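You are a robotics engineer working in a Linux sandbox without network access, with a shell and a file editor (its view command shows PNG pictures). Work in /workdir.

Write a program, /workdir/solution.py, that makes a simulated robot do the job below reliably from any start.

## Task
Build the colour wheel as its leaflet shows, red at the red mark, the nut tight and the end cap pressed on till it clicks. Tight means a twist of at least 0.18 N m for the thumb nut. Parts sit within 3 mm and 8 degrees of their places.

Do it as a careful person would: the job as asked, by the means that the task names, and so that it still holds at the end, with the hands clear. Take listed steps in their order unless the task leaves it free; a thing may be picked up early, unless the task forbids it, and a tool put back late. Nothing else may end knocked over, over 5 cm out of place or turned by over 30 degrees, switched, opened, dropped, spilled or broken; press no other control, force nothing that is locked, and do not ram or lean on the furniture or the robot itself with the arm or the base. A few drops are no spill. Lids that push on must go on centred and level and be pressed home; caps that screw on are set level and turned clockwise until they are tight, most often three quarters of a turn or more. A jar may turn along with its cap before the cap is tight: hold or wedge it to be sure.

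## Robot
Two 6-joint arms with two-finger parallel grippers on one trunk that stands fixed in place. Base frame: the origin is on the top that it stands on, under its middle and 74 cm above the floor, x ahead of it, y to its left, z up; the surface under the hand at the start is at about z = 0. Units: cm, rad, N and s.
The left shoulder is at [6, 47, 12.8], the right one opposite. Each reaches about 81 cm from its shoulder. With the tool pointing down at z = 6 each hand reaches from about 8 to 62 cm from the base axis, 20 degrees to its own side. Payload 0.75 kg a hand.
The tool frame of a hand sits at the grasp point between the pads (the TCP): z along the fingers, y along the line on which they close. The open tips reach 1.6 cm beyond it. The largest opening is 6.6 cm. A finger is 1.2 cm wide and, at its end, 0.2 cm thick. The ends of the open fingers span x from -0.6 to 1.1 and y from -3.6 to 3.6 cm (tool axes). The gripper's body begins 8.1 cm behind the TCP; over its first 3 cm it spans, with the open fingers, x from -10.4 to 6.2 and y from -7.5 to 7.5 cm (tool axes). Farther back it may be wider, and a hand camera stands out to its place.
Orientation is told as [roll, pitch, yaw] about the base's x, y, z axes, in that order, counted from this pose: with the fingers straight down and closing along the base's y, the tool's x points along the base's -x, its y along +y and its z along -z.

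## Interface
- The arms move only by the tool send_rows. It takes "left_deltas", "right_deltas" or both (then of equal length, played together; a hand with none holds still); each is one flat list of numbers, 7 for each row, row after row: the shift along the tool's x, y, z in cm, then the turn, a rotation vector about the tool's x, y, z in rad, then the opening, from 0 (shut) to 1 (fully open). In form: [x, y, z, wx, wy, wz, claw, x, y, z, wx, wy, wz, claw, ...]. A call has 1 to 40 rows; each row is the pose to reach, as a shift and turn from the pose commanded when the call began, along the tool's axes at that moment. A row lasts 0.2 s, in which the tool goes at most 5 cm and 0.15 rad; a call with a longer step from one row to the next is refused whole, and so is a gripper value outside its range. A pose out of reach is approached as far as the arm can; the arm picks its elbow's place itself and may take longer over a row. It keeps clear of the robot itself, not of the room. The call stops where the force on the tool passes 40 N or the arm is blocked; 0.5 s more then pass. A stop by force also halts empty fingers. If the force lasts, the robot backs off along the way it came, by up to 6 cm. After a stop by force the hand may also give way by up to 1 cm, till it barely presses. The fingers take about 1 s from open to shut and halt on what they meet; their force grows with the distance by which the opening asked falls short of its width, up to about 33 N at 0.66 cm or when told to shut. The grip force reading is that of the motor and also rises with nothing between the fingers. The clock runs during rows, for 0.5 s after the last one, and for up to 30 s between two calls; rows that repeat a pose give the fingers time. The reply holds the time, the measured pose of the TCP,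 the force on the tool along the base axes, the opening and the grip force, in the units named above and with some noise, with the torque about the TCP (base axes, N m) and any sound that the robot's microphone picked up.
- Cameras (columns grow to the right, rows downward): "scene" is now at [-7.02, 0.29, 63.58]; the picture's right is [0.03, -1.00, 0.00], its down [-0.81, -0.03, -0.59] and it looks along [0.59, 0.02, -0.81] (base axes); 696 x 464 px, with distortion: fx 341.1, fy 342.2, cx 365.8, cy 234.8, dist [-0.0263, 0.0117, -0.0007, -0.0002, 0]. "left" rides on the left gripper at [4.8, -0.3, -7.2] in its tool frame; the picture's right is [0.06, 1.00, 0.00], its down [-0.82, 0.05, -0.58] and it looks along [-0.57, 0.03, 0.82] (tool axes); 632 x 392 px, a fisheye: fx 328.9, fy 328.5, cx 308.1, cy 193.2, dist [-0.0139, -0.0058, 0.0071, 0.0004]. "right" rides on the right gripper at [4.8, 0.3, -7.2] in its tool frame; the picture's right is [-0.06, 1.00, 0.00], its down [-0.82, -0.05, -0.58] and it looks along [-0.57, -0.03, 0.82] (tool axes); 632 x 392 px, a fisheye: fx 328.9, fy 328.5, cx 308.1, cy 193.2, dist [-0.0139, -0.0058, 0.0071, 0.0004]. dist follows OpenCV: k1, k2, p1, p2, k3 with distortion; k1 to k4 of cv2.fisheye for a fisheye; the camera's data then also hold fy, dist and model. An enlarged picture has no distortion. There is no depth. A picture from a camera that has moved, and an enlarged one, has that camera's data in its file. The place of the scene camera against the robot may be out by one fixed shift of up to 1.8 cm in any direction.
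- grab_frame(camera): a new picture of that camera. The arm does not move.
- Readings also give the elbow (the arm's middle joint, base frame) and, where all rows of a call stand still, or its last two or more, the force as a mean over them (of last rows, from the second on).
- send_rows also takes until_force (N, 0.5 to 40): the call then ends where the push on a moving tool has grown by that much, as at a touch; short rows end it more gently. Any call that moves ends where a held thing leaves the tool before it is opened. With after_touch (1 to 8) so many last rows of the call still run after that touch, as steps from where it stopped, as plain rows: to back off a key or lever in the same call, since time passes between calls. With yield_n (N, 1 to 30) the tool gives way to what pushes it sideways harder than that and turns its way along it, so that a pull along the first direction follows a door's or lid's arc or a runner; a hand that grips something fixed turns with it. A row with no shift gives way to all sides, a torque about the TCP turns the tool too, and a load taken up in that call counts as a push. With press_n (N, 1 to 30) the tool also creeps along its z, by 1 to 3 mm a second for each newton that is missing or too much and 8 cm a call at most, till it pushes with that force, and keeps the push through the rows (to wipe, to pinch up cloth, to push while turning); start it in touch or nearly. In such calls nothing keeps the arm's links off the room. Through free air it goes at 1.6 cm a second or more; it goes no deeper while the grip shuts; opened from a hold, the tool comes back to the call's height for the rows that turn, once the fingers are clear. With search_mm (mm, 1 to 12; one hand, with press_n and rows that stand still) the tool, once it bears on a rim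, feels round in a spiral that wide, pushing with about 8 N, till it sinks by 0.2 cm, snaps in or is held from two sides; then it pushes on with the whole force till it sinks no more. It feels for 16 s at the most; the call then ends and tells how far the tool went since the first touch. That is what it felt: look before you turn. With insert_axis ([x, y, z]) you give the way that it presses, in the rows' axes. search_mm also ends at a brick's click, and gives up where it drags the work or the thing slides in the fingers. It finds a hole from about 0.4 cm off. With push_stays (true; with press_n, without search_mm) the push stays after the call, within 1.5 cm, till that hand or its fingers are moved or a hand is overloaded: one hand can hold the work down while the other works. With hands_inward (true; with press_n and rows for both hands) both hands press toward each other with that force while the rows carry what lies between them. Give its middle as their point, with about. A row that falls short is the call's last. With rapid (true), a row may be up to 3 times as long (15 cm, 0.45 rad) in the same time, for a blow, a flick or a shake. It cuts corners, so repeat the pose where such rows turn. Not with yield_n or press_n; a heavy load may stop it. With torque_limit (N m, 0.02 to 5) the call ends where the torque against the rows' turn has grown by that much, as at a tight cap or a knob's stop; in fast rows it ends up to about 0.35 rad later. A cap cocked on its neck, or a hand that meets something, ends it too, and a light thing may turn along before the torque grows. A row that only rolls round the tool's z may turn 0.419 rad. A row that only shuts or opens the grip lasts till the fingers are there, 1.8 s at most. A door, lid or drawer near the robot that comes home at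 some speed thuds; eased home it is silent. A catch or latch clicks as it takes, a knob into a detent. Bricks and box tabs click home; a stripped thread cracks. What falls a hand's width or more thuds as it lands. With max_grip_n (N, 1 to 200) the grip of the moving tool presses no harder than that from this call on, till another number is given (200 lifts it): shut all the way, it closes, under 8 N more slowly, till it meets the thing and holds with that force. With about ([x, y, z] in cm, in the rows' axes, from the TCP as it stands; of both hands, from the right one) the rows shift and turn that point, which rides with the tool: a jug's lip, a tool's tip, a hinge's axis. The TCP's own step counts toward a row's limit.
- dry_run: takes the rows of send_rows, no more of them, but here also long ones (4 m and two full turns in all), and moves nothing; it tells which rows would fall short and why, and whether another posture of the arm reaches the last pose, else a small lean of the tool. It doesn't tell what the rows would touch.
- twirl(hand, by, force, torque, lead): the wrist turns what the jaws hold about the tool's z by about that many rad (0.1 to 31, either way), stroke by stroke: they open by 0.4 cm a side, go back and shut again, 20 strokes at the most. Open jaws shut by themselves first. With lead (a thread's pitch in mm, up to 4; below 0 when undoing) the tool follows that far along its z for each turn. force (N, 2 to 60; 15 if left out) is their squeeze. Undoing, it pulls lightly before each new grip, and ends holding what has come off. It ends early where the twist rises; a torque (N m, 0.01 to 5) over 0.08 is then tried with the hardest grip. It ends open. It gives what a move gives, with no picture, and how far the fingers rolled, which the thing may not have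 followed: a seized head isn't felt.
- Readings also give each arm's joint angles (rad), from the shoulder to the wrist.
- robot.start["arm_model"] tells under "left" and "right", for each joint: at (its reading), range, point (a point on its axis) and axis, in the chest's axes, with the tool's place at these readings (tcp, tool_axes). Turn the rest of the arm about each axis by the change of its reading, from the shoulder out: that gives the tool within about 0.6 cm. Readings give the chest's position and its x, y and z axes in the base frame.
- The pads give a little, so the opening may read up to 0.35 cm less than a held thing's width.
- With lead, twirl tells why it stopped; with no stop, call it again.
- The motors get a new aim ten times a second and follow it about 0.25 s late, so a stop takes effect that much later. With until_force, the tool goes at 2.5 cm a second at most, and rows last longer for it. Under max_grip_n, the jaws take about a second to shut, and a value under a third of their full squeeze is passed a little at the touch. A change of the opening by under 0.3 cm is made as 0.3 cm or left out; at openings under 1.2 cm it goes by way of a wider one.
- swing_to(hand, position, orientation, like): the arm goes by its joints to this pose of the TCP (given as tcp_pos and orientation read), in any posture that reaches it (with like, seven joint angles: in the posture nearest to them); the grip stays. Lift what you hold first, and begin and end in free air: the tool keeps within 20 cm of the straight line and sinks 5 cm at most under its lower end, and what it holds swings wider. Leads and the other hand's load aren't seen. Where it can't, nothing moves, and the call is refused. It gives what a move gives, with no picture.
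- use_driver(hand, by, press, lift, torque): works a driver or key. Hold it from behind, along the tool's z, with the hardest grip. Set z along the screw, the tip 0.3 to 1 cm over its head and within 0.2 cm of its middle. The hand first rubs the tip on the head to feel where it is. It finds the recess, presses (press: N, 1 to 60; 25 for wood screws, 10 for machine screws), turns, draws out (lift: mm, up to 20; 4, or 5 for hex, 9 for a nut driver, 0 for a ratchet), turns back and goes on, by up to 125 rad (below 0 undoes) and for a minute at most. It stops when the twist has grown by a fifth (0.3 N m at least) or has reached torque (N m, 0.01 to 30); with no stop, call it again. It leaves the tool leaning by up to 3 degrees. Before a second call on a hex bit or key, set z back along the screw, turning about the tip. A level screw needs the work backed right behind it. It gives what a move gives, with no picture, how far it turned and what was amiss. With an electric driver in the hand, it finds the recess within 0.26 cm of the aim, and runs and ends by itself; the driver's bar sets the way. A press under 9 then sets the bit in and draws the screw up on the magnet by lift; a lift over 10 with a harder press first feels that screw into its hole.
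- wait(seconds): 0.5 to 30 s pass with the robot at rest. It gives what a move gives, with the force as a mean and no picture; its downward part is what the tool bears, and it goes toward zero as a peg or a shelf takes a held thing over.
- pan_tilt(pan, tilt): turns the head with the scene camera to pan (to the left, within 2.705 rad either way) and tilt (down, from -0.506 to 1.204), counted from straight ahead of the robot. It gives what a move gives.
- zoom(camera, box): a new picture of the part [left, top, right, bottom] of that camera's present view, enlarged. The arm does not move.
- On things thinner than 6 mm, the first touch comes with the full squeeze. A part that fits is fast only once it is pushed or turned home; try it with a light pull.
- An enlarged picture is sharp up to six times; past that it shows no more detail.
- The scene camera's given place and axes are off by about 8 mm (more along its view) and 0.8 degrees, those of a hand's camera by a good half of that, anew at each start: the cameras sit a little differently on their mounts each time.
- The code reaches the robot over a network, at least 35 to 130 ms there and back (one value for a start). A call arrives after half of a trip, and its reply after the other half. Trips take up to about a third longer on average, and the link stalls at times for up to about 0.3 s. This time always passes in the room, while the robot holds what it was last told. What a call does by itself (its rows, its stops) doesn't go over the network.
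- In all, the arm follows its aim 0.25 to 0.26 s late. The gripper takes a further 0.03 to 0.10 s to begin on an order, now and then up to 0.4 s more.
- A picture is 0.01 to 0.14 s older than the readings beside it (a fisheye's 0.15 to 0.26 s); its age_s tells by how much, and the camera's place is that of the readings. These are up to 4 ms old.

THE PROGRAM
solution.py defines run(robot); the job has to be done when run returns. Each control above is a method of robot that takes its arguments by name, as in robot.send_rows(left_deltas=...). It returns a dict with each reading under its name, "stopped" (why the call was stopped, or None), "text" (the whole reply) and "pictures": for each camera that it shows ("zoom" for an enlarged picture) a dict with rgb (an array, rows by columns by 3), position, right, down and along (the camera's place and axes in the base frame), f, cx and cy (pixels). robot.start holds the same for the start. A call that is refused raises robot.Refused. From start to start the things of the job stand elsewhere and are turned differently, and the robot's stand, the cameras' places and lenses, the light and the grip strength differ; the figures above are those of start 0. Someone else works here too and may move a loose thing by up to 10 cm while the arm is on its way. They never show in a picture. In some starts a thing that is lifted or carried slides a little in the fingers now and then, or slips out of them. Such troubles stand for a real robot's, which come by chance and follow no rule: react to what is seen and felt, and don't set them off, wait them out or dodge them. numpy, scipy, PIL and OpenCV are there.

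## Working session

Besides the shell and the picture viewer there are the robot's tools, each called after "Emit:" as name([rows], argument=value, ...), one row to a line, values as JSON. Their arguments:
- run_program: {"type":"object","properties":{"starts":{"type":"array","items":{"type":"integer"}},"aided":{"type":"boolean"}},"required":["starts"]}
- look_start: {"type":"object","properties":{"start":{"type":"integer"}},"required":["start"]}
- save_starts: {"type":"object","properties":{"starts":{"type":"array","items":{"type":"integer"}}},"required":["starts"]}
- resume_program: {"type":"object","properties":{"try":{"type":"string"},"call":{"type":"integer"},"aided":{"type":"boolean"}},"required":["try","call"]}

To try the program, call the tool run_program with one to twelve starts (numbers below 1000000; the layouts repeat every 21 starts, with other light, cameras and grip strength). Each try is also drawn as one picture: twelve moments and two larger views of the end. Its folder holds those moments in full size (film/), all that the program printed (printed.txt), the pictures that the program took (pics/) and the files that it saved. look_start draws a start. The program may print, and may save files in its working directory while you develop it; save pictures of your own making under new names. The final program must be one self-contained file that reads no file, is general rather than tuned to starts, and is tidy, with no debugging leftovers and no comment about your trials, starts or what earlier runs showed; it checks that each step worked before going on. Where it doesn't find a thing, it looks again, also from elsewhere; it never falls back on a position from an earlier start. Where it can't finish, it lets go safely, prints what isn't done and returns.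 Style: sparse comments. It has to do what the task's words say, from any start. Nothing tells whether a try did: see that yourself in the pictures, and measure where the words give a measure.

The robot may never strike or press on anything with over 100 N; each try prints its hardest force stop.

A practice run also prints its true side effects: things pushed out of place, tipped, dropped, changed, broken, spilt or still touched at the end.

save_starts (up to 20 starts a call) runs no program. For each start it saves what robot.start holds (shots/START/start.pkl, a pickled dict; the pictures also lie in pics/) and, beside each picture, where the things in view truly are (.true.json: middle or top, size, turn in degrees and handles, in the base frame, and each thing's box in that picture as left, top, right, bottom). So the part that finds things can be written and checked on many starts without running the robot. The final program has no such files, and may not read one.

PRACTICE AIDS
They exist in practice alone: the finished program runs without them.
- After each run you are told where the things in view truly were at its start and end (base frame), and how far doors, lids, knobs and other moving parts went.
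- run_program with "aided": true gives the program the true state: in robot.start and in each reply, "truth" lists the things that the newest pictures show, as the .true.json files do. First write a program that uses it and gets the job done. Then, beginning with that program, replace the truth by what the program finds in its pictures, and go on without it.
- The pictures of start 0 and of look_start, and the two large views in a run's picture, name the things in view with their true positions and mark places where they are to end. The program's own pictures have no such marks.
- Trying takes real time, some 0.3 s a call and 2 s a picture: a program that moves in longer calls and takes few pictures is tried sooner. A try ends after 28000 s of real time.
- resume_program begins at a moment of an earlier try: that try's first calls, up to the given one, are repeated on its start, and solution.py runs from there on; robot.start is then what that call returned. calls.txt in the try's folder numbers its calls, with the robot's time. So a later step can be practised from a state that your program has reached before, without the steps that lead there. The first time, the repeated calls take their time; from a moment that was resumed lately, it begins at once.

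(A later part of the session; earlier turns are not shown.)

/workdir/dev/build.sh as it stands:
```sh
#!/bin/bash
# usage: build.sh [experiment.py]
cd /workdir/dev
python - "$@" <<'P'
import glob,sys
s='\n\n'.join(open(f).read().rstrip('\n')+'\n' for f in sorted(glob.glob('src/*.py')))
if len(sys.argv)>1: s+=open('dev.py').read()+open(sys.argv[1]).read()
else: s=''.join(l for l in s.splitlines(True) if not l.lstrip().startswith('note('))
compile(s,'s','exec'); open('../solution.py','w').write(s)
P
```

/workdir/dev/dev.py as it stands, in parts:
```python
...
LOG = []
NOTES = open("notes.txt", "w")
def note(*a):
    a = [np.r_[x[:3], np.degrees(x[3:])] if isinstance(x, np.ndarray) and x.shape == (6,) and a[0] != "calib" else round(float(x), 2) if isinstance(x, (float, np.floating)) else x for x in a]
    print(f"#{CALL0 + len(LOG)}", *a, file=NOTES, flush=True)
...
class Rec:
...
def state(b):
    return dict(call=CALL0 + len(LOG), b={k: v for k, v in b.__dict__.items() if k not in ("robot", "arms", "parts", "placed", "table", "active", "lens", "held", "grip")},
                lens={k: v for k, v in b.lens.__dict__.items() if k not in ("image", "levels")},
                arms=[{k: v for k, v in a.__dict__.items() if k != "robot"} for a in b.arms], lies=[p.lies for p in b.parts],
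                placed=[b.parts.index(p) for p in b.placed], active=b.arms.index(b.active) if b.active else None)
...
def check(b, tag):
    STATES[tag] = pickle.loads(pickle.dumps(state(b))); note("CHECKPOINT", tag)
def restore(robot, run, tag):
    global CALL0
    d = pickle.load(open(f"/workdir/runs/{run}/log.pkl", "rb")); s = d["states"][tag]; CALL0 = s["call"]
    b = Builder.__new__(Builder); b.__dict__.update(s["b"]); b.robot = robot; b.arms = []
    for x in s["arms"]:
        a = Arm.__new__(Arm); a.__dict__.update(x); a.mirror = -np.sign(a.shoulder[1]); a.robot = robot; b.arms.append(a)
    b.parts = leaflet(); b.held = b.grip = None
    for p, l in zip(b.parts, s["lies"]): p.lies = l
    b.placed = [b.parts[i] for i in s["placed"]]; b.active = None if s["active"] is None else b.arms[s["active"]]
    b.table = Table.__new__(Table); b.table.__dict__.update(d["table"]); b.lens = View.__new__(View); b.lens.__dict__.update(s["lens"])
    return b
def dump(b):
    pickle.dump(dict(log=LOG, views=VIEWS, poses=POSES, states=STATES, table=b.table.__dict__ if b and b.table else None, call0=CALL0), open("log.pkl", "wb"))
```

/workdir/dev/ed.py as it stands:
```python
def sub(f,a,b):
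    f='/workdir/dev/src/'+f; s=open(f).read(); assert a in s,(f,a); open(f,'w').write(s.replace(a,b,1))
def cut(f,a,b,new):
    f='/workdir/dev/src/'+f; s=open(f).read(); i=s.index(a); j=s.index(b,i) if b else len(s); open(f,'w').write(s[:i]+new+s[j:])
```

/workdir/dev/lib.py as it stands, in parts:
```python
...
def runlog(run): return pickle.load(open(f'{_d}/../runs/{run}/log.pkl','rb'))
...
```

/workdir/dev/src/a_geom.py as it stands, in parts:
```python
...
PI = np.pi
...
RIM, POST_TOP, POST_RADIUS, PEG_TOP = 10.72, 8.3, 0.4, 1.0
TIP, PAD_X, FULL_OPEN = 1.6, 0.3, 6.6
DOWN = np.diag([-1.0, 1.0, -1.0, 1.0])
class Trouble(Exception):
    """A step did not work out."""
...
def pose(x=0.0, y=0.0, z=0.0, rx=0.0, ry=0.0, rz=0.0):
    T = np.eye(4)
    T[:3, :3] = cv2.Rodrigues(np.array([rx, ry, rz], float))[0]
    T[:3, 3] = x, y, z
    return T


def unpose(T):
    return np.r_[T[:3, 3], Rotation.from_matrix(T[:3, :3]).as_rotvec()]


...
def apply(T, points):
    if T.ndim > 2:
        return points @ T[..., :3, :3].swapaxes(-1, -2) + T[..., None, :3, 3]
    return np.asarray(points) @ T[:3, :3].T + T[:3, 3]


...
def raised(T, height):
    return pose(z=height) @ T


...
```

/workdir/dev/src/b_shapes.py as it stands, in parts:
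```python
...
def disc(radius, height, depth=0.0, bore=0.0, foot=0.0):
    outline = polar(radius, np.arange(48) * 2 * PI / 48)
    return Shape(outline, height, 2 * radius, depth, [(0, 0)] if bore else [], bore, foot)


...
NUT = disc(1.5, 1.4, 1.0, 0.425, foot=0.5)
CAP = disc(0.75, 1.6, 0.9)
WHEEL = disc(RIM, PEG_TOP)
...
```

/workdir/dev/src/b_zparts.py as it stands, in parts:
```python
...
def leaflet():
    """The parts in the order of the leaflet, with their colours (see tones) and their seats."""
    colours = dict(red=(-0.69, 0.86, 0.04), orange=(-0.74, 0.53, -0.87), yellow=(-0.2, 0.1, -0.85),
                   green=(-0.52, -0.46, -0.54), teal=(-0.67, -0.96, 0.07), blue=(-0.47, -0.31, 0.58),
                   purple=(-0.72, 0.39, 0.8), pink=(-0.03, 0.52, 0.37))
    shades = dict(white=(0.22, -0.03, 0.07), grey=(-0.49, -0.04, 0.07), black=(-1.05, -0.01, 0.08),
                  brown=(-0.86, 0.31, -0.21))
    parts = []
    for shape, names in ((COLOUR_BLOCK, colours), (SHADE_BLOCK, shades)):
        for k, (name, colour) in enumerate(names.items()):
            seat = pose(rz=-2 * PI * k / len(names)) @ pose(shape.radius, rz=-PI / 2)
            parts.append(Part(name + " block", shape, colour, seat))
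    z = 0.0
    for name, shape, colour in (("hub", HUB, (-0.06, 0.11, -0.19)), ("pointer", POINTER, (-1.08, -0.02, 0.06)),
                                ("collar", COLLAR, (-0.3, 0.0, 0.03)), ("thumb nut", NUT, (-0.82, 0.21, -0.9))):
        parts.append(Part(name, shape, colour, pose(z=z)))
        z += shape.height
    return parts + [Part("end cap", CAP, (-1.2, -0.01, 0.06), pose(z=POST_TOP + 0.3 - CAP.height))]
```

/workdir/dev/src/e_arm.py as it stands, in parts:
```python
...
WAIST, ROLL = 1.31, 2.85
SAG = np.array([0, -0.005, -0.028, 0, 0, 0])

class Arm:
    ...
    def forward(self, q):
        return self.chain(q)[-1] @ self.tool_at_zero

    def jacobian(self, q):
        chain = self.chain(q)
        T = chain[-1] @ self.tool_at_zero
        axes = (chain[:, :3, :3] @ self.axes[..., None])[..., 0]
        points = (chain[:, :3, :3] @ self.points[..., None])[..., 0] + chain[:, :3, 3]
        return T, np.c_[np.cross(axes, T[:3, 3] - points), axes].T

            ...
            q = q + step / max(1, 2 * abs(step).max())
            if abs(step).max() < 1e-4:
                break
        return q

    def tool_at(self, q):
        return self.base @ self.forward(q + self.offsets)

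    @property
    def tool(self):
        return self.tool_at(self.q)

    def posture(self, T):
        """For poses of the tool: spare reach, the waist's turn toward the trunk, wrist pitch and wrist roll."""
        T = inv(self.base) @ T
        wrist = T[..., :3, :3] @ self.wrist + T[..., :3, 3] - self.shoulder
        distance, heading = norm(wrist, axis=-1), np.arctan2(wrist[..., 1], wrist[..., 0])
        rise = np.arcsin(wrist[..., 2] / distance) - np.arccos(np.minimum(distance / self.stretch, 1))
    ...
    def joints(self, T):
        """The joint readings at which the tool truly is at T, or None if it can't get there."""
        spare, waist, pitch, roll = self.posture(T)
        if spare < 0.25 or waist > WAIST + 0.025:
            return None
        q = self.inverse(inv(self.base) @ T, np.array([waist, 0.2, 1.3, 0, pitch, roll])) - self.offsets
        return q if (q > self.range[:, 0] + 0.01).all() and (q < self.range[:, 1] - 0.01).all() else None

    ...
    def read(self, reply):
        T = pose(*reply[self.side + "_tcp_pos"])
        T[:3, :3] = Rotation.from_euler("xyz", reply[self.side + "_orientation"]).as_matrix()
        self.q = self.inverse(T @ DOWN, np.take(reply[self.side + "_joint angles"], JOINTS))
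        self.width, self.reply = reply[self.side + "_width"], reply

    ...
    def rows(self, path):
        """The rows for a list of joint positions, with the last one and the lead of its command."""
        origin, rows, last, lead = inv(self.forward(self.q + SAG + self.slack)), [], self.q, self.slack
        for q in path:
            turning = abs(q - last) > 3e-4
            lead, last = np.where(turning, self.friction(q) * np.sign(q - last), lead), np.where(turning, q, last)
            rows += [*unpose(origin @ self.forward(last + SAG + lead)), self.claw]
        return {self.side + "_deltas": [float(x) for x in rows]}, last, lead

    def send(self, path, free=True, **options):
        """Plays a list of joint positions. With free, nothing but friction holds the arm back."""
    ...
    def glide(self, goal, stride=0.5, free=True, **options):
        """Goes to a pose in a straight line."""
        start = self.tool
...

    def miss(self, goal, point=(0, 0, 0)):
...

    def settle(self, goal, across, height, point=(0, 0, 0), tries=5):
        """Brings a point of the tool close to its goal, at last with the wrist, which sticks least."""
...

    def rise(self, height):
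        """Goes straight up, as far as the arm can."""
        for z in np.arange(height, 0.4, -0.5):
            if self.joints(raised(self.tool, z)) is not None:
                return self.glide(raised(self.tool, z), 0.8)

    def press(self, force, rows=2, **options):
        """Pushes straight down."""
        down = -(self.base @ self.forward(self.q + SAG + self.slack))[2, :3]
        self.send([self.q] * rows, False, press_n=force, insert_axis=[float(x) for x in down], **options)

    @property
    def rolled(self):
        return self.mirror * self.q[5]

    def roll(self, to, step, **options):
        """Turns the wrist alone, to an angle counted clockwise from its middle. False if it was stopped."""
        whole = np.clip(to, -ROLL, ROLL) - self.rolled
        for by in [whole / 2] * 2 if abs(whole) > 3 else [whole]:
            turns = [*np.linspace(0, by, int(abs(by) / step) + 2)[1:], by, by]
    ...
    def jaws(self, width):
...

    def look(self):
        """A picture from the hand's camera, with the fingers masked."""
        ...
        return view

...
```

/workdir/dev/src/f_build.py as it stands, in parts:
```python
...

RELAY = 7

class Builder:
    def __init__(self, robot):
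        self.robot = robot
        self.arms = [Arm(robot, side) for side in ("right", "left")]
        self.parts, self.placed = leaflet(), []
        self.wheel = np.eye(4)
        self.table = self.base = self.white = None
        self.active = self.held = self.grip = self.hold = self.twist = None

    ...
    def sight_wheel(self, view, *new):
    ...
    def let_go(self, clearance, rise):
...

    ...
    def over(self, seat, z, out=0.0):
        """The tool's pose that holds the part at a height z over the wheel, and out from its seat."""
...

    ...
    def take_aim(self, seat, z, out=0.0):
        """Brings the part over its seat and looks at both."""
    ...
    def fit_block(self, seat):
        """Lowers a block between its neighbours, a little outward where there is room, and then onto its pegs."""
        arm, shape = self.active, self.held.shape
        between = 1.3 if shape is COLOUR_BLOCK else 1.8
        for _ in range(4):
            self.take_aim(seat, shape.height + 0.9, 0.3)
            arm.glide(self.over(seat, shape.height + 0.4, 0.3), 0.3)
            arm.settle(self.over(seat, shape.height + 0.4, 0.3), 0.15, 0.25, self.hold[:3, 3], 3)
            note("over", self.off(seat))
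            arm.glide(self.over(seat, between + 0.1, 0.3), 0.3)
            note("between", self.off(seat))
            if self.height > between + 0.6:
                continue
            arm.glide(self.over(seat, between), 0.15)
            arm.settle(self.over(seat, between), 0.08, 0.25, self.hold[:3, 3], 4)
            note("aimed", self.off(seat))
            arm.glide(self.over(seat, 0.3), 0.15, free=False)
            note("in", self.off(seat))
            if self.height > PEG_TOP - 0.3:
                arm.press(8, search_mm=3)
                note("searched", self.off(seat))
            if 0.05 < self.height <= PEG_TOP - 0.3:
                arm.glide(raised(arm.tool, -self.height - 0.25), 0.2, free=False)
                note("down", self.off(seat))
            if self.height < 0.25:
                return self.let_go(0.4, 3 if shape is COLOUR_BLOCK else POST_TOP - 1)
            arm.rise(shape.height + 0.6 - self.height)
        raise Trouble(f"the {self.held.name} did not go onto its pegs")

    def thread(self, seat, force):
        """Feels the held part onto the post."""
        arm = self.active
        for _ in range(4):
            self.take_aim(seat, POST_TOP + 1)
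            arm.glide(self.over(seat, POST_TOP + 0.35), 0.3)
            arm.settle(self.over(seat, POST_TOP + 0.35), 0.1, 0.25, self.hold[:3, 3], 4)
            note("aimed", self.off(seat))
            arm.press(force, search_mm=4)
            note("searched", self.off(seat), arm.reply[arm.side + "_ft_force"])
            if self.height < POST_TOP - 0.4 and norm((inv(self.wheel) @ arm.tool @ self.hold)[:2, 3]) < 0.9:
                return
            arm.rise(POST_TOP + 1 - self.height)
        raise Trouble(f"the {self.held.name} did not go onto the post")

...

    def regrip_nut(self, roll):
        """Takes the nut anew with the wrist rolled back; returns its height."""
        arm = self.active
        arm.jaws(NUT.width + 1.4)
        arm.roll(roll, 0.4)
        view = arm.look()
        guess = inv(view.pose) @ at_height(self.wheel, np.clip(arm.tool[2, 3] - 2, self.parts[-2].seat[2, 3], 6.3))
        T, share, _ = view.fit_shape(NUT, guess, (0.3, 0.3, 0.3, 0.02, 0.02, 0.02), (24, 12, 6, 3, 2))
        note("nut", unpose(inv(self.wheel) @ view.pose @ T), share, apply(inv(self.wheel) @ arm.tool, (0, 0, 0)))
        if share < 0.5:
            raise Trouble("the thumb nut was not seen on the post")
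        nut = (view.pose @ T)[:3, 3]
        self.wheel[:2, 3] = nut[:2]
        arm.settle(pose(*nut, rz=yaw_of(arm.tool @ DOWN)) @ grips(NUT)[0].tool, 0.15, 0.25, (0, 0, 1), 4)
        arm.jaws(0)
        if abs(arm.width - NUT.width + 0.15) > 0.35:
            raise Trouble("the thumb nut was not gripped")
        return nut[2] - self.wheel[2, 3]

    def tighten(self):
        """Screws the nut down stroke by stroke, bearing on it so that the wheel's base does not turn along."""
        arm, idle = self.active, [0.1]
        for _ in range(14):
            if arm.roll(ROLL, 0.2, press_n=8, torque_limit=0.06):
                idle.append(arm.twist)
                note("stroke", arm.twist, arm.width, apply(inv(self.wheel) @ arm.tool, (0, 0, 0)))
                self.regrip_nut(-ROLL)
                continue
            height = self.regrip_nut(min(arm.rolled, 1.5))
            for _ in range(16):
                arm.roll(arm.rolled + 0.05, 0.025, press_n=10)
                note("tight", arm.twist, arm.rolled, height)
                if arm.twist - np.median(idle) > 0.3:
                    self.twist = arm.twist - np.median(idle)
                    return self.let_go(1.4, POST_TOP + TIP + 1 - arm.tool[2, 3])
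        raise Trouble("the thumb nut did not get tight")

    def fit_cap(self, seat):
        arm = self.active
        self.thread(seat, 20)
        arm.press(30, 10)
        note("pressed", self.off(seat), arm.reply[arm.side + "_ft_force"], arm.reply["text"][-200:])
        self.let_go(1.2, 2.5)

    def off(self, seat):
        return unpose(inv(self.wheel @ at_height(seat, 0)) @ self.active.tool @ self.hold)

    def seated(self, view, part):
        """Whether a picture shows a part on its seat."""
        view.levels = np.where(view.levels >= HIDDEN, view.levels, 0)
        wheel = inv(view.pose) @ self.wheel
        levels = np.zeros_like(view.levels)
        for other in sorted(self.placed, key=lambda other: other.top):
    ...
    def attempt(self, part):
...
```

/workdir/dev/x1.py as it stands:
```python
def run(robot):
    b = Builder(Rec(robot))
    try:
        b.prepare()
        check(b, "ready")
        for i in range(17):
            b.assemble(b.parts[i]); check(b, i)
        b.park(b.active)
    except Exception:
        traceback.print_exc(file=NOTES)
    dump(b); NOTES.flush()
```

```bash
cd /workdir/dev && python - <<'E'
from ed import *
cut('e_arm.py','    def rise(self','    @property\n    def rolled','''    def rise(self, height):
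        """Goes straight up, as far as the arm can."""
        goals = [raised(self.tool, z) for z in np.arange(height, 0.2, -0.5)]
        goal = next((T for T in goals if self.joints(T) is not None), self.tool)
        for _ in range(4):
            if self.miss(goal)[2] > 0.6:
                self.glide(goal, 0.8)

    def bear(self, force):
        """Pushes straight down with about that force, without leaning the tool. Zero takes the push off."""
        step = self.jacobian(self.q)[1][2] / 100 / STIFFNESS * -(force or -0.5)
        self.send([self.q + step * share for share in (0.25, 0.5, 0.75, 1, 1, 1)], False)

    def search(self, force, width):
        """Feels for a hole in a spiral; True if the held thing sank into it."""
        down = -(self.base @ self.forward(self.q + SAG + self.slack))[2, :3]
        return not self.send([self.q] * 2, False, press_n=force, search_mm=width, insert_axis=[float(x) for x in down])

''')
sub('e_arm.py','SAG = np','STIFFNESS = np.array([280, 280, 280, 60, 60, 30])\nSAG = np')
sub('e_arm.py','''        origin, rows, last, lead = inv(self.forward(self.q + SAG + self.slack)), [], self.q, self.slack
''','''        origin, rows, last, lead = inv(self.forward(self.q + SAG + self.slack)), [], self.q, self.slack
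        row = np.zeros(6)
''')
sub('e_arm.py','''            rows += [*unpose(origin @ self.forward(last + SAG + lead)), self.claw]
''','''            turn, row = row[3:], unpose(origin @ self.forward(last + SAG + lead))
            if norm(row[3:] - turn) > PI:
                row[3:] *= 1 - 2 * PI / norm(row[3:])
            rows += [*row, self.claw]
''')
sub('f_build.py','arm.press(8, search_mm=3)','arm.search(6, 3)')
cut('f_build.py','    def thread(self','    def regrip_nut','''    def thread(self, seat):
        """Starts the held part on the post."""
        arm = self.active
        for _ in range(4):
            self.take_aim(seat, POST_TOP + 1)
            arm.glide(self.over(seat, POST_TOP + 0.35), 0.3)
            arm.settle(self.over(seat, POST_TOP + 0.35), 0.08, 0.25, self.hold[:3, 3], 4)
            note("aimed", self.off(seat))
            arm.glide(self.over(seat, POST_TOP - 0.8), 0.15, free=False)
            note("in", self.off(seat), arm.reply[arm.side + "_ft_force"])
            sunk = self.height < POST_TOP - 0.35 or arm.search(4, 4)
            note("searched", self.off(seat), arm.reply[arm.side + "_ft_force"])
            if sunk and self.height < POST_TOP - 0.35 and norm((inv(self.wheel) @ arm.tool @ self.hold)[:2, 3]) < 0.9:
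                return
            arm.rise(POST_TOP + 1 - self.height)
        raise Trouble(f"the {self.held.name} did not go onto the post")

    def slide_down(self, seat, z):
        arm = self.active
        self.wheel[:2, 3] = (arm.tool @ self.hold)[:2, 3]
        for _ in range(7):
            if self.height > z + 0.12:
                arm.glide(self.over(seat, max(self.height - 2.5, z - 0.25)), 0.3, free=self.height > z + 2.5)
                note("slid", self.off(seat), arm.reply[arm.side + "_ft_force"])

    def fit_on_post(self, seat):
        self.thread(seat)
        self.slide_down(seat, seat[2, 3])
        self.let_go(0.8, POST_TOP + TIP + 1 - self.active.tool[2, 3])

    def fit_nut(self, seat):
        self.thread(seat)
        self.slide_down(seat, THREAD)
        self.held = None
        self.tighten()

''')
sub('f_build.py','RELAY = 7','RELAY, THREAD = 7, 6.2')
cut('f_build.py','    def tighten(self','    def off(self','''    def tighten(self):
        """Screws the nut down stroke by stroke, bearing on it so that the wheel's base does not turn along."""
        arm, idle = self.active, [0.1]
        for _ in range(14):
            arm.bear(8)
            note("bear", arm.reply[arm.side + "_ft_force"], unpose(inv(self.wheel) @ arm.tool @ DOWN))
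            if arm.roll(ROLL, 0.2, torque_limit=0.06):
                idle.append(arm.twist)
                note("stroke", arm.twist, arm.width, arm.reply[arm.side + "_ft_force"], apply(inv(self.wheel) @ arm.tool, (0, 0, 0)))
                arm.bear(0)
                self.regrip_nut(-ROLL)
                continue
            height = self.regrip_nut(min(arm.rolled, 1.5))
            arm.bear(10)
            for _ in range(16):
                arm.roll(arm.rolled + 0.05, 0.025)
                note("tight", arm.twist, arm.rolled, height)
                if arm.twist - np.median(idle) > 0.3:
                    self.twist = arm.twist - np.median(idle)
                    arm.bear(0)
                    return self.let_go(1.4, POST_TOP + TIP + 1 - arm.tool[2, 3])
        raise Trouble("the thumb nut did not get tight")

    def fit_cap(self, seat):
        arm = self.active
        self.thread(seat)
        for force in (8, 14, 20, 26, 32):
            arm.bear(force)
            note("pressed", self.off(seat), arm.reply[arm.side + "_ft_force"], arm.width)
        arm.bear(0)
        self.let_go(1.2, 2.5)

''')
E
cat > x2.py <<'E'
def run(robot):
    b = restore(Rec(robot), "016_start0", 14)
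    try:
        for i in range(15, 17):
            b.attempt(b.parts[i]); check(b, i)
        note([t for l in LOG[-40:] for t in l[2].get("truth", []) if "cap" in t["name"]][-2:])
    except Exception:
        traceback.print_exc(file=NOTES)
    dump(b); NOTES.flush()
E
./build.sh x2.py
```

```text
(no output)
```

Emit:
resume_program(try="016_start0", call=149, aided=true)

```text
start 0: the program ran to its end; ended at 590 s after 156 calls; force stops 0; side effects: none; picture: runs/017_start0/film.png
truly, at the start (base frame, cm): red colour block middle [21.7, -15.4, 1.7], turned -22.0 degrees; orange colour block middle [34.1, -38.0, 1.7], turned -107.0 degrees; yellow colour block middle [14.7, 8.2, 0.8], turned -122.0 degrees; green colour block middle [36.3, 23.0, 1.7], turned -90.0 degrees; teal colour block middle [33.5, -23.7, 1.7], turned -82.0 degrees; blue colour block middle [17.9, 36.0, 1.2], turned -56.0 degrees; purple colour block middle [21.0, -32.5, 1.7], turned 53.0 degrees; pink colour block middle [48.9, 34.6, 1.7], turned -9.0 degrees; white shade block middle [41.9, 22.3, 2.3], turned -96.0 degrees; grey shade block middle [43.4, -39.1, 2.3], turned 50.0 degrees; black shade block middle [35.2, 41.2, 2.3], turned 90.0 degrees; brown shade block middle [41.1, -17.3, 2.3], turned -84.0 degrees; wooden hub middle [48.7, 14.8, 2.8], turned -90.0 degrees; pointer middle [49.0, 2.5, 1.3], turned 96.0 degrees; steel collar middle [46.8, -12.3, 1.3], turned -180.0 degrees; thumb nut middle [49.7, -20.2, 1.6], turned -90.0 degrees
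truly, at the end (base frame, cm): red colour block middle [21.7, -15.4, 1.7], turned -22.0 degrees; orange colour block middle [34.1, -38.0, 1.7], turned -107.0 degrees; yellow colour block middle [14.7, 8.2, 0.8], turned -122.0 degrees; green colour block middle [36.3, 23.0, 1.7], turned -90.0 degrees; teal colour block middle [33.5, -23.7, 1.7], turned -82.0 degrees; blue colour block middle [17.9, 36.0, 1.2], turned -56.0 degrees; purple colour block middle [21.0, -32.5, 1.7], turned 53.0 degrees; pink colour block middle [48.9, 34.6, 1.7], turned -9.0 degrees; white shade block middle [35.7, -1.7, 4.1], turned -90.0 degrees; grey shade block middle [43.4, -39.1, 2.3], turned 50.0 degrees; black shade block middle [35.2, 41.2, 2.3], turned 90.0 degrees; brown shade block middle [41.1, -17.3, 2.3], turned -84.0 degrees; wooden hub middle [32.3, -1.8, 4.6], turned 15.0 degrees; pointer middle [32.3, -1.7, 6.9], turned 179.0 degrees; steel collar middle [32.3, -1.7, 7.7], turned 89.0 degrees; thumb nut middle [32.3, -1.7, 8.8], turned -146.0 degrees
```

```bash
cd /workdir && cat runs/017*/notes.txt | grep -v "miss\|hover\|close\|at grip" | cut -c1-300 | head -120
```

```text
#150 plan thumb nut 3.09 right [0. 0. 2. 0. 0. 0.] [ 17.49 -20.49  -1.79  -0.04  -0.04  90.15] [-0.   0.   5.4  0.   0.  60. ] True
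#160 width 2.88 33.1
#164 hold [ 0.03 -0.07 -0.05  0.45  0.72 -0.  ] 1.0 65
#164 wheel [ 0.05 -0.04  0.02 -0.04  0.04  0.03] 0.88 173
#166 aimed [ 0.01 -0.05  8.5   0.11  0.48 -0.18]
#167 in [ 0.02 -0.02  7.7  -0.    0.31 -0.11] [6.6, 11.5, 1.4]
#167 searched [ 0.02 -0.02  7.7  -0.    0.31 -0.11] [6.6, 11.5, 1.4]
#168 slid [-0.05  0.04  6.18 -0.    0.31 -0.08] [5.7, 10.0, 0.6]
#169 bear [-0.2, -2.3, 11.6] [-0.16 -0.02  8.15 -0.1  -0.79 60.07]
#170 stroke 0.09 2.88 [1.8, 2.0, 13.8] [-0.11  0.1   8.06]
#175 nut [-0.02  0.09  6.16  0.47 -0.61  0.02] 0.84 [-0.    0.27  8.82]
#181 bear [-1.2, 0.1, 10.6] [  -0.01   -0.01    8.09    0.17    0.13 -136.58]
#183 stroke 0.11 2.69 [4.1, 8.7, 12.2] [-0.14  0.07  7.89]
#188 nut [ 0.1  -0.18  6.06  0.7  -0.46  0.02] 0.82 [ 0.18 -0.1   8.92]
#191 bear [5.4, 9.9, 14.4] [   0.03    0.08    7.55    0.12    0.27 -136.8 ]
#193 stroke 0.1 2.67 [-0.6, 1.6, 8.0] [-0.13  0.16  7.29]
#198 nut [-0.01 -0.29  5.94  0.4  -0.61  0.03] 0.84 [ 0.13 -0.03  7.89]
#201 bear [-1.2, -2.3, 7.1] [  -0.04    0.02    7.71   -0.31   -0.45 -136.86]
#203 stroke 0.13 2.67 [1.0, 3.5, 9.6] [-0.14  0.04  7.49]
#208 nut [-0.12 -0.34  5.83  0.75 -0.58  0.03] 0.77 [-0.02 -0.2   8.08]
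#212 bear [0.5, 3.6, 10.4] [   0.03    0.03    7.69    0.34    0.52 -137.35]
#214 stroke 0.14 2.69 [6.4, 12.5, 11.3] [-0.13  0.06  7.49]
#219 nut [-0.12 -0.42  5.75  0.74 -0.68  0.02] 0.86 [ 0.24 -0.01  8.51]
#225 bear [0.6, -1.9, 10.9] [   0.02    0.02    7.72    0.3    -0.37 -137.41]
#227 stroke 0.13 2.67 [0.2, -0.3, 10.0] [-0.14  0.14  7.47]
#232 nut [-0.03 -0.11  5.62  0.8  -0.54 -0.02] 0.86 [0.01 0.33 8.2 ]
#238 bear [0.0, 1.5, 10.0] [  -0.09   -0.02    7.52    0.25    0.33 -137.  ]
#240 stroke 0.1 2.67 [2.3, 2.8, 10.1] [-0.13  0.01  7.34]
#245 nut [-0.09 -0.37  5.51  0.43 -0.64  0.01] 0.83 [ 0.1  -0.07  8.  ]
#249 bear [1.0, 2.5, 11.1] [   0.06   -0.01    7.27    0.88    0.18 -137.67]
#250 STOP stopped in row 9 (right hand): the torque grew by the amount asked; the commanded pose is now the measured one
#253 nut [-0.04 -0.25  5.46 -0.3  -0.31 -0.01] 0.76 [ 0.07 -0.53  7.12]
#257 tight 0.12 -1.2 5.46
#258 tight 0.14 -1.15 5.46
#259 tight 0.19 -1.11 5.46
#260 tight 0.16 -1.05 5.46
#261 tight 0.17 -1.0 5.46
#262 tight 0.22 -0.95 5.46
#263 tight 0.24 -0.91 5.46
#264 tight 0.26 -0.86 5.46
#265 tight 0.33 -0.81 5.46
#266 tight 0.34 -0.76 5.46
#267 tight 0.39 -0.71 5.46
#268 tight 0.41 -0.66 5.46
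#272 wheel [-0.32 -1.93  0.05 -0.07  0.02 -0.26] 0.88 227
#272 seated thumb nut [-0.02 -0.06  0.08 -0.44  0.98  0.17] 0.87 48
#272 CHECKPOINT 15
#275 plan end cap 3.84 left [0.3 0.  2.3 0.  0.  0. ] [ 17.5   23.02  -1.8   -0.06   0.12 -89.91] [ 0.  0.  7. -0. -0. 45.] True
#286 width 1.4 33.1
#290 hold [ 0.27  0.11 -0.3  -0.69 -3.9  -0.  ] 0.83 39
#290 wheel [-0.48 -1.7  -0.07  0.09  0.22 -0.23] 0.92 189
#295 aimed [-0.15 -0.14  8.7  -0.21  0.31  0.31]
#296 in [-0.07 -0.22  7.78 -0.6  -0.   -0.12] [8.1, -12.8, 2.9]
#296 searched [-0.07 -0.22  7.78 -0.6  -0.   -0.12] [8.1, -12.8, 2.9]
#297 pressed [-0.04 -0.23  7.46 -0.59 -0.24 -0.54] [-0.5, 2.3, 7.7] 1.4
#298 pressed [-0.02 -0.18  7.43 -0.47 -0.35 -0.54] [-2.0, 4.7, 13.6] 1.4
#299 pressed [ 0.17 -0.04  6.3   0.73 -0.92 -0.48] [-2.4, 3.4, 11.8] 1.4
#300 TEXT heard: snap
#300 pressed [ 0.14 -0.09  6.06  0.73 -1.1  -0.59] [1.1, -1.8, 22.0] 1.39
#301 pressed [ 0.14 -0.09  5.89  0.9  -1.21 -0.55] [4.0, -6.6, 33.6] 1.39
#305 wheel [ 0.03 -1.87 -0.1   0.04  0.19  0.06] 0.92 221
#305 seated end cap [ 0.1   0.12 -0.23  2.66 -2.79  0.29] 0.95 69
#305 CHECKPOINT 16
#305 [{'name': 'end cap', 'centre': [32.3, -1.7, 10.8], 'size': [1.5, 1.5, 1.5], 'yaw': 46.0, 'tilt': 0, 'foot_top_z': [10.0, 11.5]}, {'name': 'end cap', 'centre': [32.3, -1.7, 10.8], 'size': [1.5, 1.5, 1.5], 'yaw': 46.0, 'tilt': 0, 'foot_top_z': [10.0, 11.5]}]
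```

```bash
cd /workdir/dev && export OMP_NUM_THREADS=1 && python - <<'E'
from lib import *
d=runlog('017_start0')
for l in d['log']:
    if 'heard' in l[2]['text']: print({k:v for k,v in l[2].items() if not k.startswith(('left','right','chest','head ','text','truth'))})
E
python - <<'E'
from ed import *
sub('b_shapes.py','CAP = disc(0.75, 1.6, 0.9)','CAP = disc(0.75, 1.5, 0.9)')
sub('b_zparts.py','POST_TOP + 0.3 - CAP.height','POST_TOP + 0.5 - CAP.height')
cut('e_arm.py','    def bear(self','    def search(','''    def bear(self, force):
        """Pushes straight down with about that force, without leaning the tool."""
        step = self.jacobian(self.q)[1][2] / 100 / STIFFNESS * -force
        self.send([self.q + step * share for share in (0.25, 0.5, 0.75, 1, 1, 1)], False)

    def ease(self):
        self.bear(0.5)

''')
s=open('src/f_build.py').read().replace('arm.bear(0)','arm.ease()'); open('src/f_build.py','w').write(s)
cut('f_build.py','            for _ in range(16):','    def off(self','''            twists = []
            while len(twists) < 14 and max(twists, default=0) < TWIST + 0.12:
                arm.roll(arm.rolled + 0.08, 0.03)
                twists.append(arm.twist - np.median(idle))
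            note("tight", np.array(twists), height, np.array(idle))
            arm.ease()
            if np.mean(sorted(twists)[-2:]) > TWIST + 0.04 and height < self.nut.seat[2, 3] + 0.25:
                self.twist = max(twists)
                return self.let_go(1.4, POST_TOP + TIP + 1 - arm.tool[2, 3])
        raise Trouble("the thumb nut did not get tight")

    def fit_cap(self, seat):
        """Sets the cap on the post and presses it home with the shut fingertips."""
        arm = self.active
        self.thread(seat)
        self.slide_down(seat, seat[2, 3] + 0.4)
        self.let_go(1.2, 2.5)
        for _ in range(3):
            self.sight_wheel(arm.look())
            arm.jaws(0)
            top = self.wheel @ seat @ pose(z=CAP.height) @ DOWN @ pose(-PAD_X, 0, -TIP)
            arm.settle(raised(top, 0.7), 0.1, 0.25, (PAD_X, 0, TIP), 4)
            arm.glide(top, 0.2, free=False)
            for force in (12, 19, 26, 33):
                if not self.clicked:
                    arm.bear(force)
                    self.clicked = "heard" in arm.reply
                    note("pressed", unpose(inv(top) @ arm.tool), arm.reply[arm.side + "_ft_force"], arm.width)
            arm.ease()
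            arm.rise(2)
            arm.jaws(4)
            if self.clicked:
                return
        raise Trouble("the end cap did not click")

''')
sub('f_build.py','RELAY, THREAD = 7, 6.2','RELAY, THREAD, TWIST = 7, 6.2, 0.18')
sub('f_build.py','self.parts[-2].seat','self.nut.seat')
sub('f_build.py','''        self.wheel = np.eye(4)
''','''        self.nut, self.clicked = self.parts[-2], False
        self.wheel = np.eye(4)
''')
s=open('dev.py').read()
s=s.replace('"held", "grip")}','"held", "grip", "nut")}').replace("b.held = b.grip = None","b.held = b.grip = None; b.nut = b.parts[-2]; b.clicked = False")
open('dev.py','w').write(s)
E
./build.sh x1.py
```

```text
{'stopped': None, 't': 583.8, 'heard': 'snap'}
```

Emit:
run_program(starts=[1,2,3,4])

```text
start 1: the program ran to its end; ended at 644 s after 360 calls; force stops 0; side effects: none; picture: runs/018_start1/film.png
truly, at the start (base frame, cm): red colour block middle [13.9, -8.6, 0.8], turned -101.0 degrees; orange colour block middle [33.3, -44.5, 1.7], turned -17.0 degrees; yellow colour block middle [18.5, 16.8, 1.3], turned 1.0 degrees; green colour block middle [45.2, 35.9, 1.7], turned -16.0 degrees; teal colour block middle [33.5, -28.7, 1.7], turned -82.0 degrees; blue colour block middle [12.7, 2.3, 0.8], turned 67.0 degrees; purple colour block middle [21.7, -38.4, 1.7], turned -131.0 degrees; pink colour block middle [33.6, 37.9, 1.7], turned 144.0 degrees; white shade block middle [41.9, 17.3, 2.3], turned -96.0 degrees; grey shade block middle [48.9, -37.5, 2.3], turned 146.0 degrees; black shade block middle [43.4, 27.6, 2.3], turned 48.0 degrees; brown shade block middle [41.9, -26.7, 2.3], turned -83.0 degrees; wooden hub middle [34.4, -19.7, 2.8], turned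 152.0 degrees; pointer middle [46.6, -6.6, 1.3], turned 98.0 degrees; steel collar middle [51.6, -13.6, 1.3], turned -165.0 degrees; thumb nut middle [49.7, -25.2, 1.6], turned -90.0 degrees
truly, at the end (base frame, cm): red colour block middle [39.3, -4.5, 3.5], turned -88.0 degrees; orange colour block middle [37.3, -9.6, 3.5], turned -133.0 degrees; yellow colour block middle [32.2, -11.8, 3.5], turned -179.0 degrees; green colour block middle [27.1, -9.9, 3.5], turned 136.0 degrees; teal colour block middle [24.8, -4.8, 3.5], turned 92.0 degrees; blue colour block middle [26.8, 0.4, 3.5], turned 47.0 degrees; purple colour block middle [31.8, 2.5, 3.5], turned 2.0 degrees; pink colour block middle [37.0, 0.6, 3.5], turned -44.0 degrees; white shade block middle [41.9, 17.3, 2.3], turned -96.0 degrees; grey shade block middle [48.9, -37.5, 2.3], turned 146.0 degrees; black shade block middle [43.4, 27.6, 2.3], turned 48.0 degrees; brown shade block middle [41.9, -26.7, 2.3], turned -83.0 degrees; wooden hub middle [34.4, -19.7, 2.8], turned 152.0 degrees; pointer middle [46.6, -6.6, 1.3], turned 98.0 degrees; steel collar middle [51.6, -13.6, 1.3], turned -165.0 degrees; thumb nut middle [49.7, -25.2, 1.6], turned -90.0 degrees
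Trying again: the left hand can't reach its goal
Trying again: no hand can bring the white block to its place
Trying again: no hand can bring the white block to its place
Trying again: no hand can bring the white block to its place
Trying again: no hand can bring the white block to its place
Trying again: no hand can bring the white block to its place
Trying again: no hand can bring the white block to its place
Trying again: no hand can bring the white block to its place
Trying again: no hand can bring the white block to its place
Trying again: no hand can bring the white block to its place
Trying again: no hand can bring the white block to its place

start 2: the program ran to its end; ended at 583 s after 329 calls; force stops 0; side effects: none; picture: runs/018_start2/film.png
truly, at the start (base frame, cm): red colour block middle [19.4, -24.8, 1.4], turned -110.0 degrees; orange colour block middle [33.7, -46.9, 1.7], turned 9.0 degrees; yellow colour block middle [5.4, 13.2, 0.8], turned 22.0 degrees; green colour block middle [33.2, 27.8, 1.7], turned -85.0 degrees; teal colour block middle [33.5, -28.7, 1.7], turned -82.0 degrees; blue colour block middle [2.8, 28.9, 0.8], turned -90.0 degrees; purple colour block middle [19.8, -37.8, 1.4], turned -108.0 degrees; pink colour block middle [49.0, 28.3, 1.7], turned -119.0 degrees; white shade block middle [41.9, 17.3, 2.3], turned -96.0 degrees; grey shade block middle [45.8, -32.0, 2.3], turned 159.0 degrees; black shade block middle [38.7, 39.5, 1.9], turned -142.0 degrees; brown shade block middle [41.0, -21.2, 2.3], turned 116.0 degrees; wooden hub middle [32.5, 17.7, 2.8], turned -90.0 degrees; pointer middle [49.9, -7.7, 1.3], turned -72.0 degrees; steel collar middle [49.2, -18.2, 1.3], turned -90.0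 degrees; thumb nut middle [50.1, -23.0, 1.6], turned 142.0 degrees
truly, at the end (base frame, cm): red colour block middle [39.4, -4.7, 3.5], turned -90.0 degrees; orange colour block middle [37.4, -9.8, 3.5], turned -134.0 degrees; yellow colour block middle [32.2, -11.9, 3.5], turned -180.0 degrees; green colour block middle [27.1, -9.7, 3.5], turned 135.0 degrees; teal colour block middle [25.0, -4.7, 3.5], turned 90.0 degrees; blue colour block middle [27.1, 0.5, 3.5], turned 46.0 degrees; purple colour block middle [32.2, 2.6, 3.5], turned 0.0 degrees; pink colour block middle [37.3, 0.4, 3.5], turned -45.0 degrees; white shade block middle [41.9, 17.3, 2.3], turned -96.0 degrees; grey shade block middle [45.8, -32.0, 2.3], turned 159.0 degrees; black shade block middle [38.7, 39.5, 1.9], turned -142.0 degrees; brown shade block middle [41.0, -21.2, 2.3], turned 116.0 degrees; wooden hub middle [17.8, 2.9, 1.7], turned -83.0 degrees; pointer middle [49.9, -7.7, 1.3], turned -72.0 degrees; steel collar middle [49.2, -18.2, 1.3], turned -90.0 degrees; thumb nut middle [50.1, -23.0, 1.6], turned 142.0 degrees
Trying again: the left hand has no free way
Trying again: no hand can bring the white block to its place
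Trying again: no hand can bring the white block to its place
Trying again: no hand can bring the white block to its place
Trying again: no hand can bring the white block to its place
Trying again: no hand can bring the white block to its place
Trying again: no hand can bring the white block to its place
Trying again: no hand can bring the white block to its place
Trying again: no hand can bring the white block to its place
Trying again: no hand can bring the white block to its place
Trying again: no hand can bring the white block to its place

start 3: the program ran to its end; ended at 366 s after 212 calls; force stops 0; side effects: none; picture: runs/018_start3/film.png
truly, at the start (base frame, cm): red colour block middle [18.9, -26.9, 1.3], turned 52.0 degrees; orange colour block middle [33.5, -40.7, 1.7], turned -100.0 degrees; yellow colour block middle [10.6, 3.9, 0.8], turned 59.0 degrees; green colour block middle [49.5, 30.4, 1.7], turned 12.0 degrees; teal colour block middle [33.5, -28.7, 1.7], turned -82.0 degrees; blue colour block middle [22.9, 29.7, 1.7], turned -71.0 degrees; purple colour block middle [25.5, -40.7, 1.7], turned -85.0 degrees; pink colour block middle [40.5, 37.5, 1.7], turned 67.0 degrees; white shade block middle [41.9, 17.3, 2.3], turned -96.0 degrees; grey shade block middle [43.5, -36.8, 2.3], turned -62.0 degrees; black shade block middle [33.7, 19.8, 2.3], turned 151.0 degrees; brown shade block middle [41.9, -26.7, 2.3], turned -83.0 degrees; wooden hub middle [49.4, 13.8, 2.8], turned 66.0 degrees; pointer middle [49.2, -4.7, 1.3], turned -87.0 degrees; steel collar middle [50.6, 6.2, 1.3], turned 93.0 degrees; thumb nut middle [50.5, -15.7, 1.6], turned -95.0 degrees
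truly, at the end (base frame, cm): red colour block middle [39.4, -4.6, 3.5], turned -90.0 degrees; orange colour block middle [37.3, -9.7, 3.5], turned -136.0 degrees; yellow colour block middle [32.2, -11.9, 3.5], turned -179.0 degrees; green colour block middle [27.1, -9.8, 3.5], turned 135.0 degrees; teal colour block middle [33.5, -28.7, 1.7], turned -82.0 degrees; blue colour block middle [22.9, 29.7, 1.7], turned -71.0 degrees; purple colour block middle [25.5, -40.7, 1.7], turned -85.0 degrees; pink colour block middle [40.5, 37.5, 1.7], turned 67.0 degrees; white shade block middle [41.9, 17.3, 2.3], turned -96.0 degrees; grey shade block middle [43.5, -36.8, 2.3], turned -62.0 degrees; black shade block middle [33.7, 19.8, 2.3], turned 151.0 degrees; brown shade block middle [41.9, -26.7, 2.3], turned -83.0 degrees; wooden hub middle [49.4, 13.8, 2.8], turned 66.0 degrees; pointer middle [49.2, -4.7, 1.3], turned -87.0 degrees; steel collar middle [50.6, 6.2, 1.3], turned 93.0 degrees; end cap middle [49.7, 18.3, 1.7], turned -90.0 degrees
Trying again: the left hand has no free way
Trying again: the left hand has no free way
Trying again: the left hand has no free way
Trying again: the left hand has no free way
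Trying again: the left hand has no free way
Trying again: the left hand has no free way
Trying again: the left hand has no free way
Trying again: the left hand has no free way
Trying again: the left hand has no free way
Trying again: the left hand has no free way

start 4: the program ran to its end; ended at 813 s after 533 calls; force stops 0; side effects: none; picture: runs/018_start4/film.png
truly, at the start (base frame, cm): red colour block middle [17.8, -16.3, 1.2], turned -37.0 degrees; orange colour block middle [33.5, -35.7, 1.7], turned -100.0 degrees; yellow colour block middle [23.2, 18.7, 1.7], turned 153.0 degrees; green colour block middle [48.0, 39.6, 1.7], turned 88.0 degrees; teal colour block middle [33.5, -23.7, 1.7], turned -82.0 degrees; blue colour block middle [25.5, 36.3, 1.7], turned -84.0 degrees; purple colour block middle [22.7, -32.9, 1.7], turned 108.0 degrees; pink colour block middle [33.7, 23.5, 1.7], turned 142.0 degrees; white shade block middle [41.9, 22.3, 2.3], turned -96.0 degrees; grey shade block middle [45.7, -34.5, 2.3], turned 99.0 degrees; black shade block middle [41.4, 35.3, 2.3], turned -86.0 degrees; brown shade block middle [41.9, -21.7, 2.3], turned -83.0 degrees; wooden hub middle [51.5, 21.2, 2.8], turned -178.0 degrees; pointer middle [48.0, 9.3, 1.3], turned -107.0 degrees; steel collar middle [48.7, -10.5, 1.3], turned -124.0 degrees; thumb nut middle [51.3, -19.7, 1.6], turned -90.0 degrees
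truly, at the end (base frame, cm): red colour block middle [39.5, 0.4, 3.5], turned -90.0 degrees; orange colour block middle [37.4, -4.8, 3.5], turned -135.0 degrees; yellow colour block middle [32.3, -6.9, 3.5], turned -179.0 degrees; green colour block middle [27.1, -4.8, 3.5], turned 135.0 degrees; teal colour block middle [25.0, 0.3, 3.5], turned 90.0 degrees; blue colour block middle [27.1, 5.4, 3.5], turned 45.0 degrees; purple colour block middle [32.2, 7.5, 3.5], turned 0.0 degrees; pink colour block middle [37.4, 5.4, 3.5], turned -45.0 degrees; white shade block middle [35.7, 0.4, 4.1], turned -90.0 degrees; grey shade block middle [32.3, -3.2, 4.1], turned -180.0 degrees; black shade block middle [28.8, 0.3, 4.1], turned 90.0 degrees; brown shade block middle [42.0, -22.3, 2.3], turned -180.0 degrees; wooden hub middle [51.5, 21.2, 2.8], turned -178.0 degrees; pointer middle [48.0, 9.3, 1.3], turned -107.0 degrees; steel collar middle [48.7, -10.5, 1.3], turned -124.0 degrees; thumb nut middle [51.3, -19.7, 1.6], turned -90.0 degrees
Trying again: the right hand has no free way
Trying again: the right hand has no free way
Trying again: the right hand has no free way
Trying again: the right hand has no free way
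Trying again: the right hand has no free way
Trying again: the right hand has no free way
Trying again: the right hand has no free way
Trying again: the right hand has no free way
Trying again: the right hand has no free way
Trying again: the right hand has no free way
```

```bash
cd /workdir && ls runs | tail -4; for r in $(ls runs | tail -4); do echo $r; grep -c CHECKPOINT runs/$r/notes.txt; grep "TROUBLE\|STOP\|Error\|TEXT" runs/$r/notes.txt | cut -c1-200 | head -20; done
```

```text
018_start1
018_start2
018_start3
018_start4
018_start1
9
#79 STOP stopped in row 2 (right hand): it sank and bears again, or is held from two sides; the commanded pose is now the measured one
#79 TEXT the right tool went since the first touch: [-0.24, -0.03, -1.08]
#194 TROUBLE the left hand can't reach its goal
#231 STOP stopped in row 2 (right hand): it sank and bears again, or is held from two sides; the commanded pose is now the measured one
#231 TEXT the right tool went since the first touch: [0.01, -0.55, -1.03]
#356 STOP stopped in row 2 (left hand): it sank and bears again, or is held from two sides; the commanded pose is now the measured one
#356 TEXT the left tool went since the first touch: [-0.35, 0.4, -1.12]
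#359 TROUBLE no hand can bring the white block to its place
#360 TROUBLE no hand can bring the white block to its place
#360 TROUBLE no hand can bring the white block to its place
#360 TROUBLE no hand can bring the white block to its place
#360 TROUBLE no hand can bring the white block to its place
#360 TROUBLE no hand can bring the white block to its place
#360 TROUBLE no hand can bring the white block to its place
#360 TROUBLE no hand can bring the white block to its place
#360 TROUBLE no hand can bring the white block to its place
#360 TROUBLE no hand can bring the white block to its place
018_start2
9
#141 STOP stopped in row 2 (right hand): it sank and bears again, or is held from two sides; the commanded pose is now the measured one
#141 TEXT the right tool went since the first touch: [-0.13, -0.26, -1.05]
#178 TROUBLE the left hand has no free way
#240 STOP stopped in row 5 (left hand): the held thing left the tool; the commanded pose is now the measured one
#268 STOP stopped in row 2 (left hand): it sank and bears again, or is held from two sides; the commanded pose is now the measured one
#268 TEXT the left tool went since the first touch: [-0.27, 0.3, -1.02]
#328 TROUBLE no hand can bring the white block to its place
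#329 TROUBLE no hand can bring the white block to its place
#329 TROUBLE no hand can bring the white block to its place
#329 TROUBLE no hand can bring the white block to its place
#329 TROUBLE no hand can bring the white block to its place
#329 TROUBLE no hand can bring the white block to its place
#329 TROUBLE no hand can bring the white block to its place
#329 TROUBLE no hand can bring the white block to its place
#329 TROUBLE no hand can bring the white block to its place
#329 TROUBLE no hand can bring the white block to its place
018_start3
5
#103 STOP stopped in row 2 (right hand): it sank and bears again, or is held from two sides; the commanded pose is now the measured one
#103 TEXT the right tool went since the first touch: [-0.03, -0.11, -1.31]
#211 TROUBLE the left hand has no free way
#212 TROUBLE the left hand has no free way
#212 TROUBLE the left hand has no free way
#212 TROUBLE the left hand has no free way
#212 TROUBLE the left hand has no free way
#212 TROUBLE the left hand has no free way
#212 TROUBLE the left hand has no free way
#212 TROUBLE the left hand has no free way
#212 TROUBLE the left hand has no free way
#212 TROUBLE the left hand has no free way
018_start4
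12
#88 STOP stopped in row 2 (right hand): it sank and bears again, or is held from two sides; the commanded pose is now the measured one
#88 TEXT the right tool went since the first touch: [-0.16, -0.07, -1.1]
#147 STOP stopped in row 2 (left hand): it sank and bears again, or is held from two sides; the commanded pose is now the measured one
#147 TEXT the left tool went since the first touch: [-0.06, 0.12, -1.28]
#278 STOP stopped in row 2 (left hand): it sank and bears again, or is held from two sides; the commanded pose is now the measured one
#278 TEXT the left tool went since the first touch: [-0.16, 0.12, -1.26]
#306 STOP stopped in row 2 (right hand): it sank and bears again, or is held from two sides; the commanded pose is now the measured one
#306 TEXT the right tool went since the first touch: [-0.13, -0.27, -1.05]
#352 TROUBLE the right hand has no free way
#371 TROUBLE the right hand has no free way
#390 TROUBLE the right hand has no free way
#409 TROUBLE the right hand has no free way
#428 TROUBLE the right hand has no free way
#447 TROUBLE the right hand has no free way
#468 TROUBLE the right hand has no free way
#487 TROUBLE the right hand has no free way
#506 TROUBLE the right hand has no free way
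#525 TROUBLE the right hand has no free way
```

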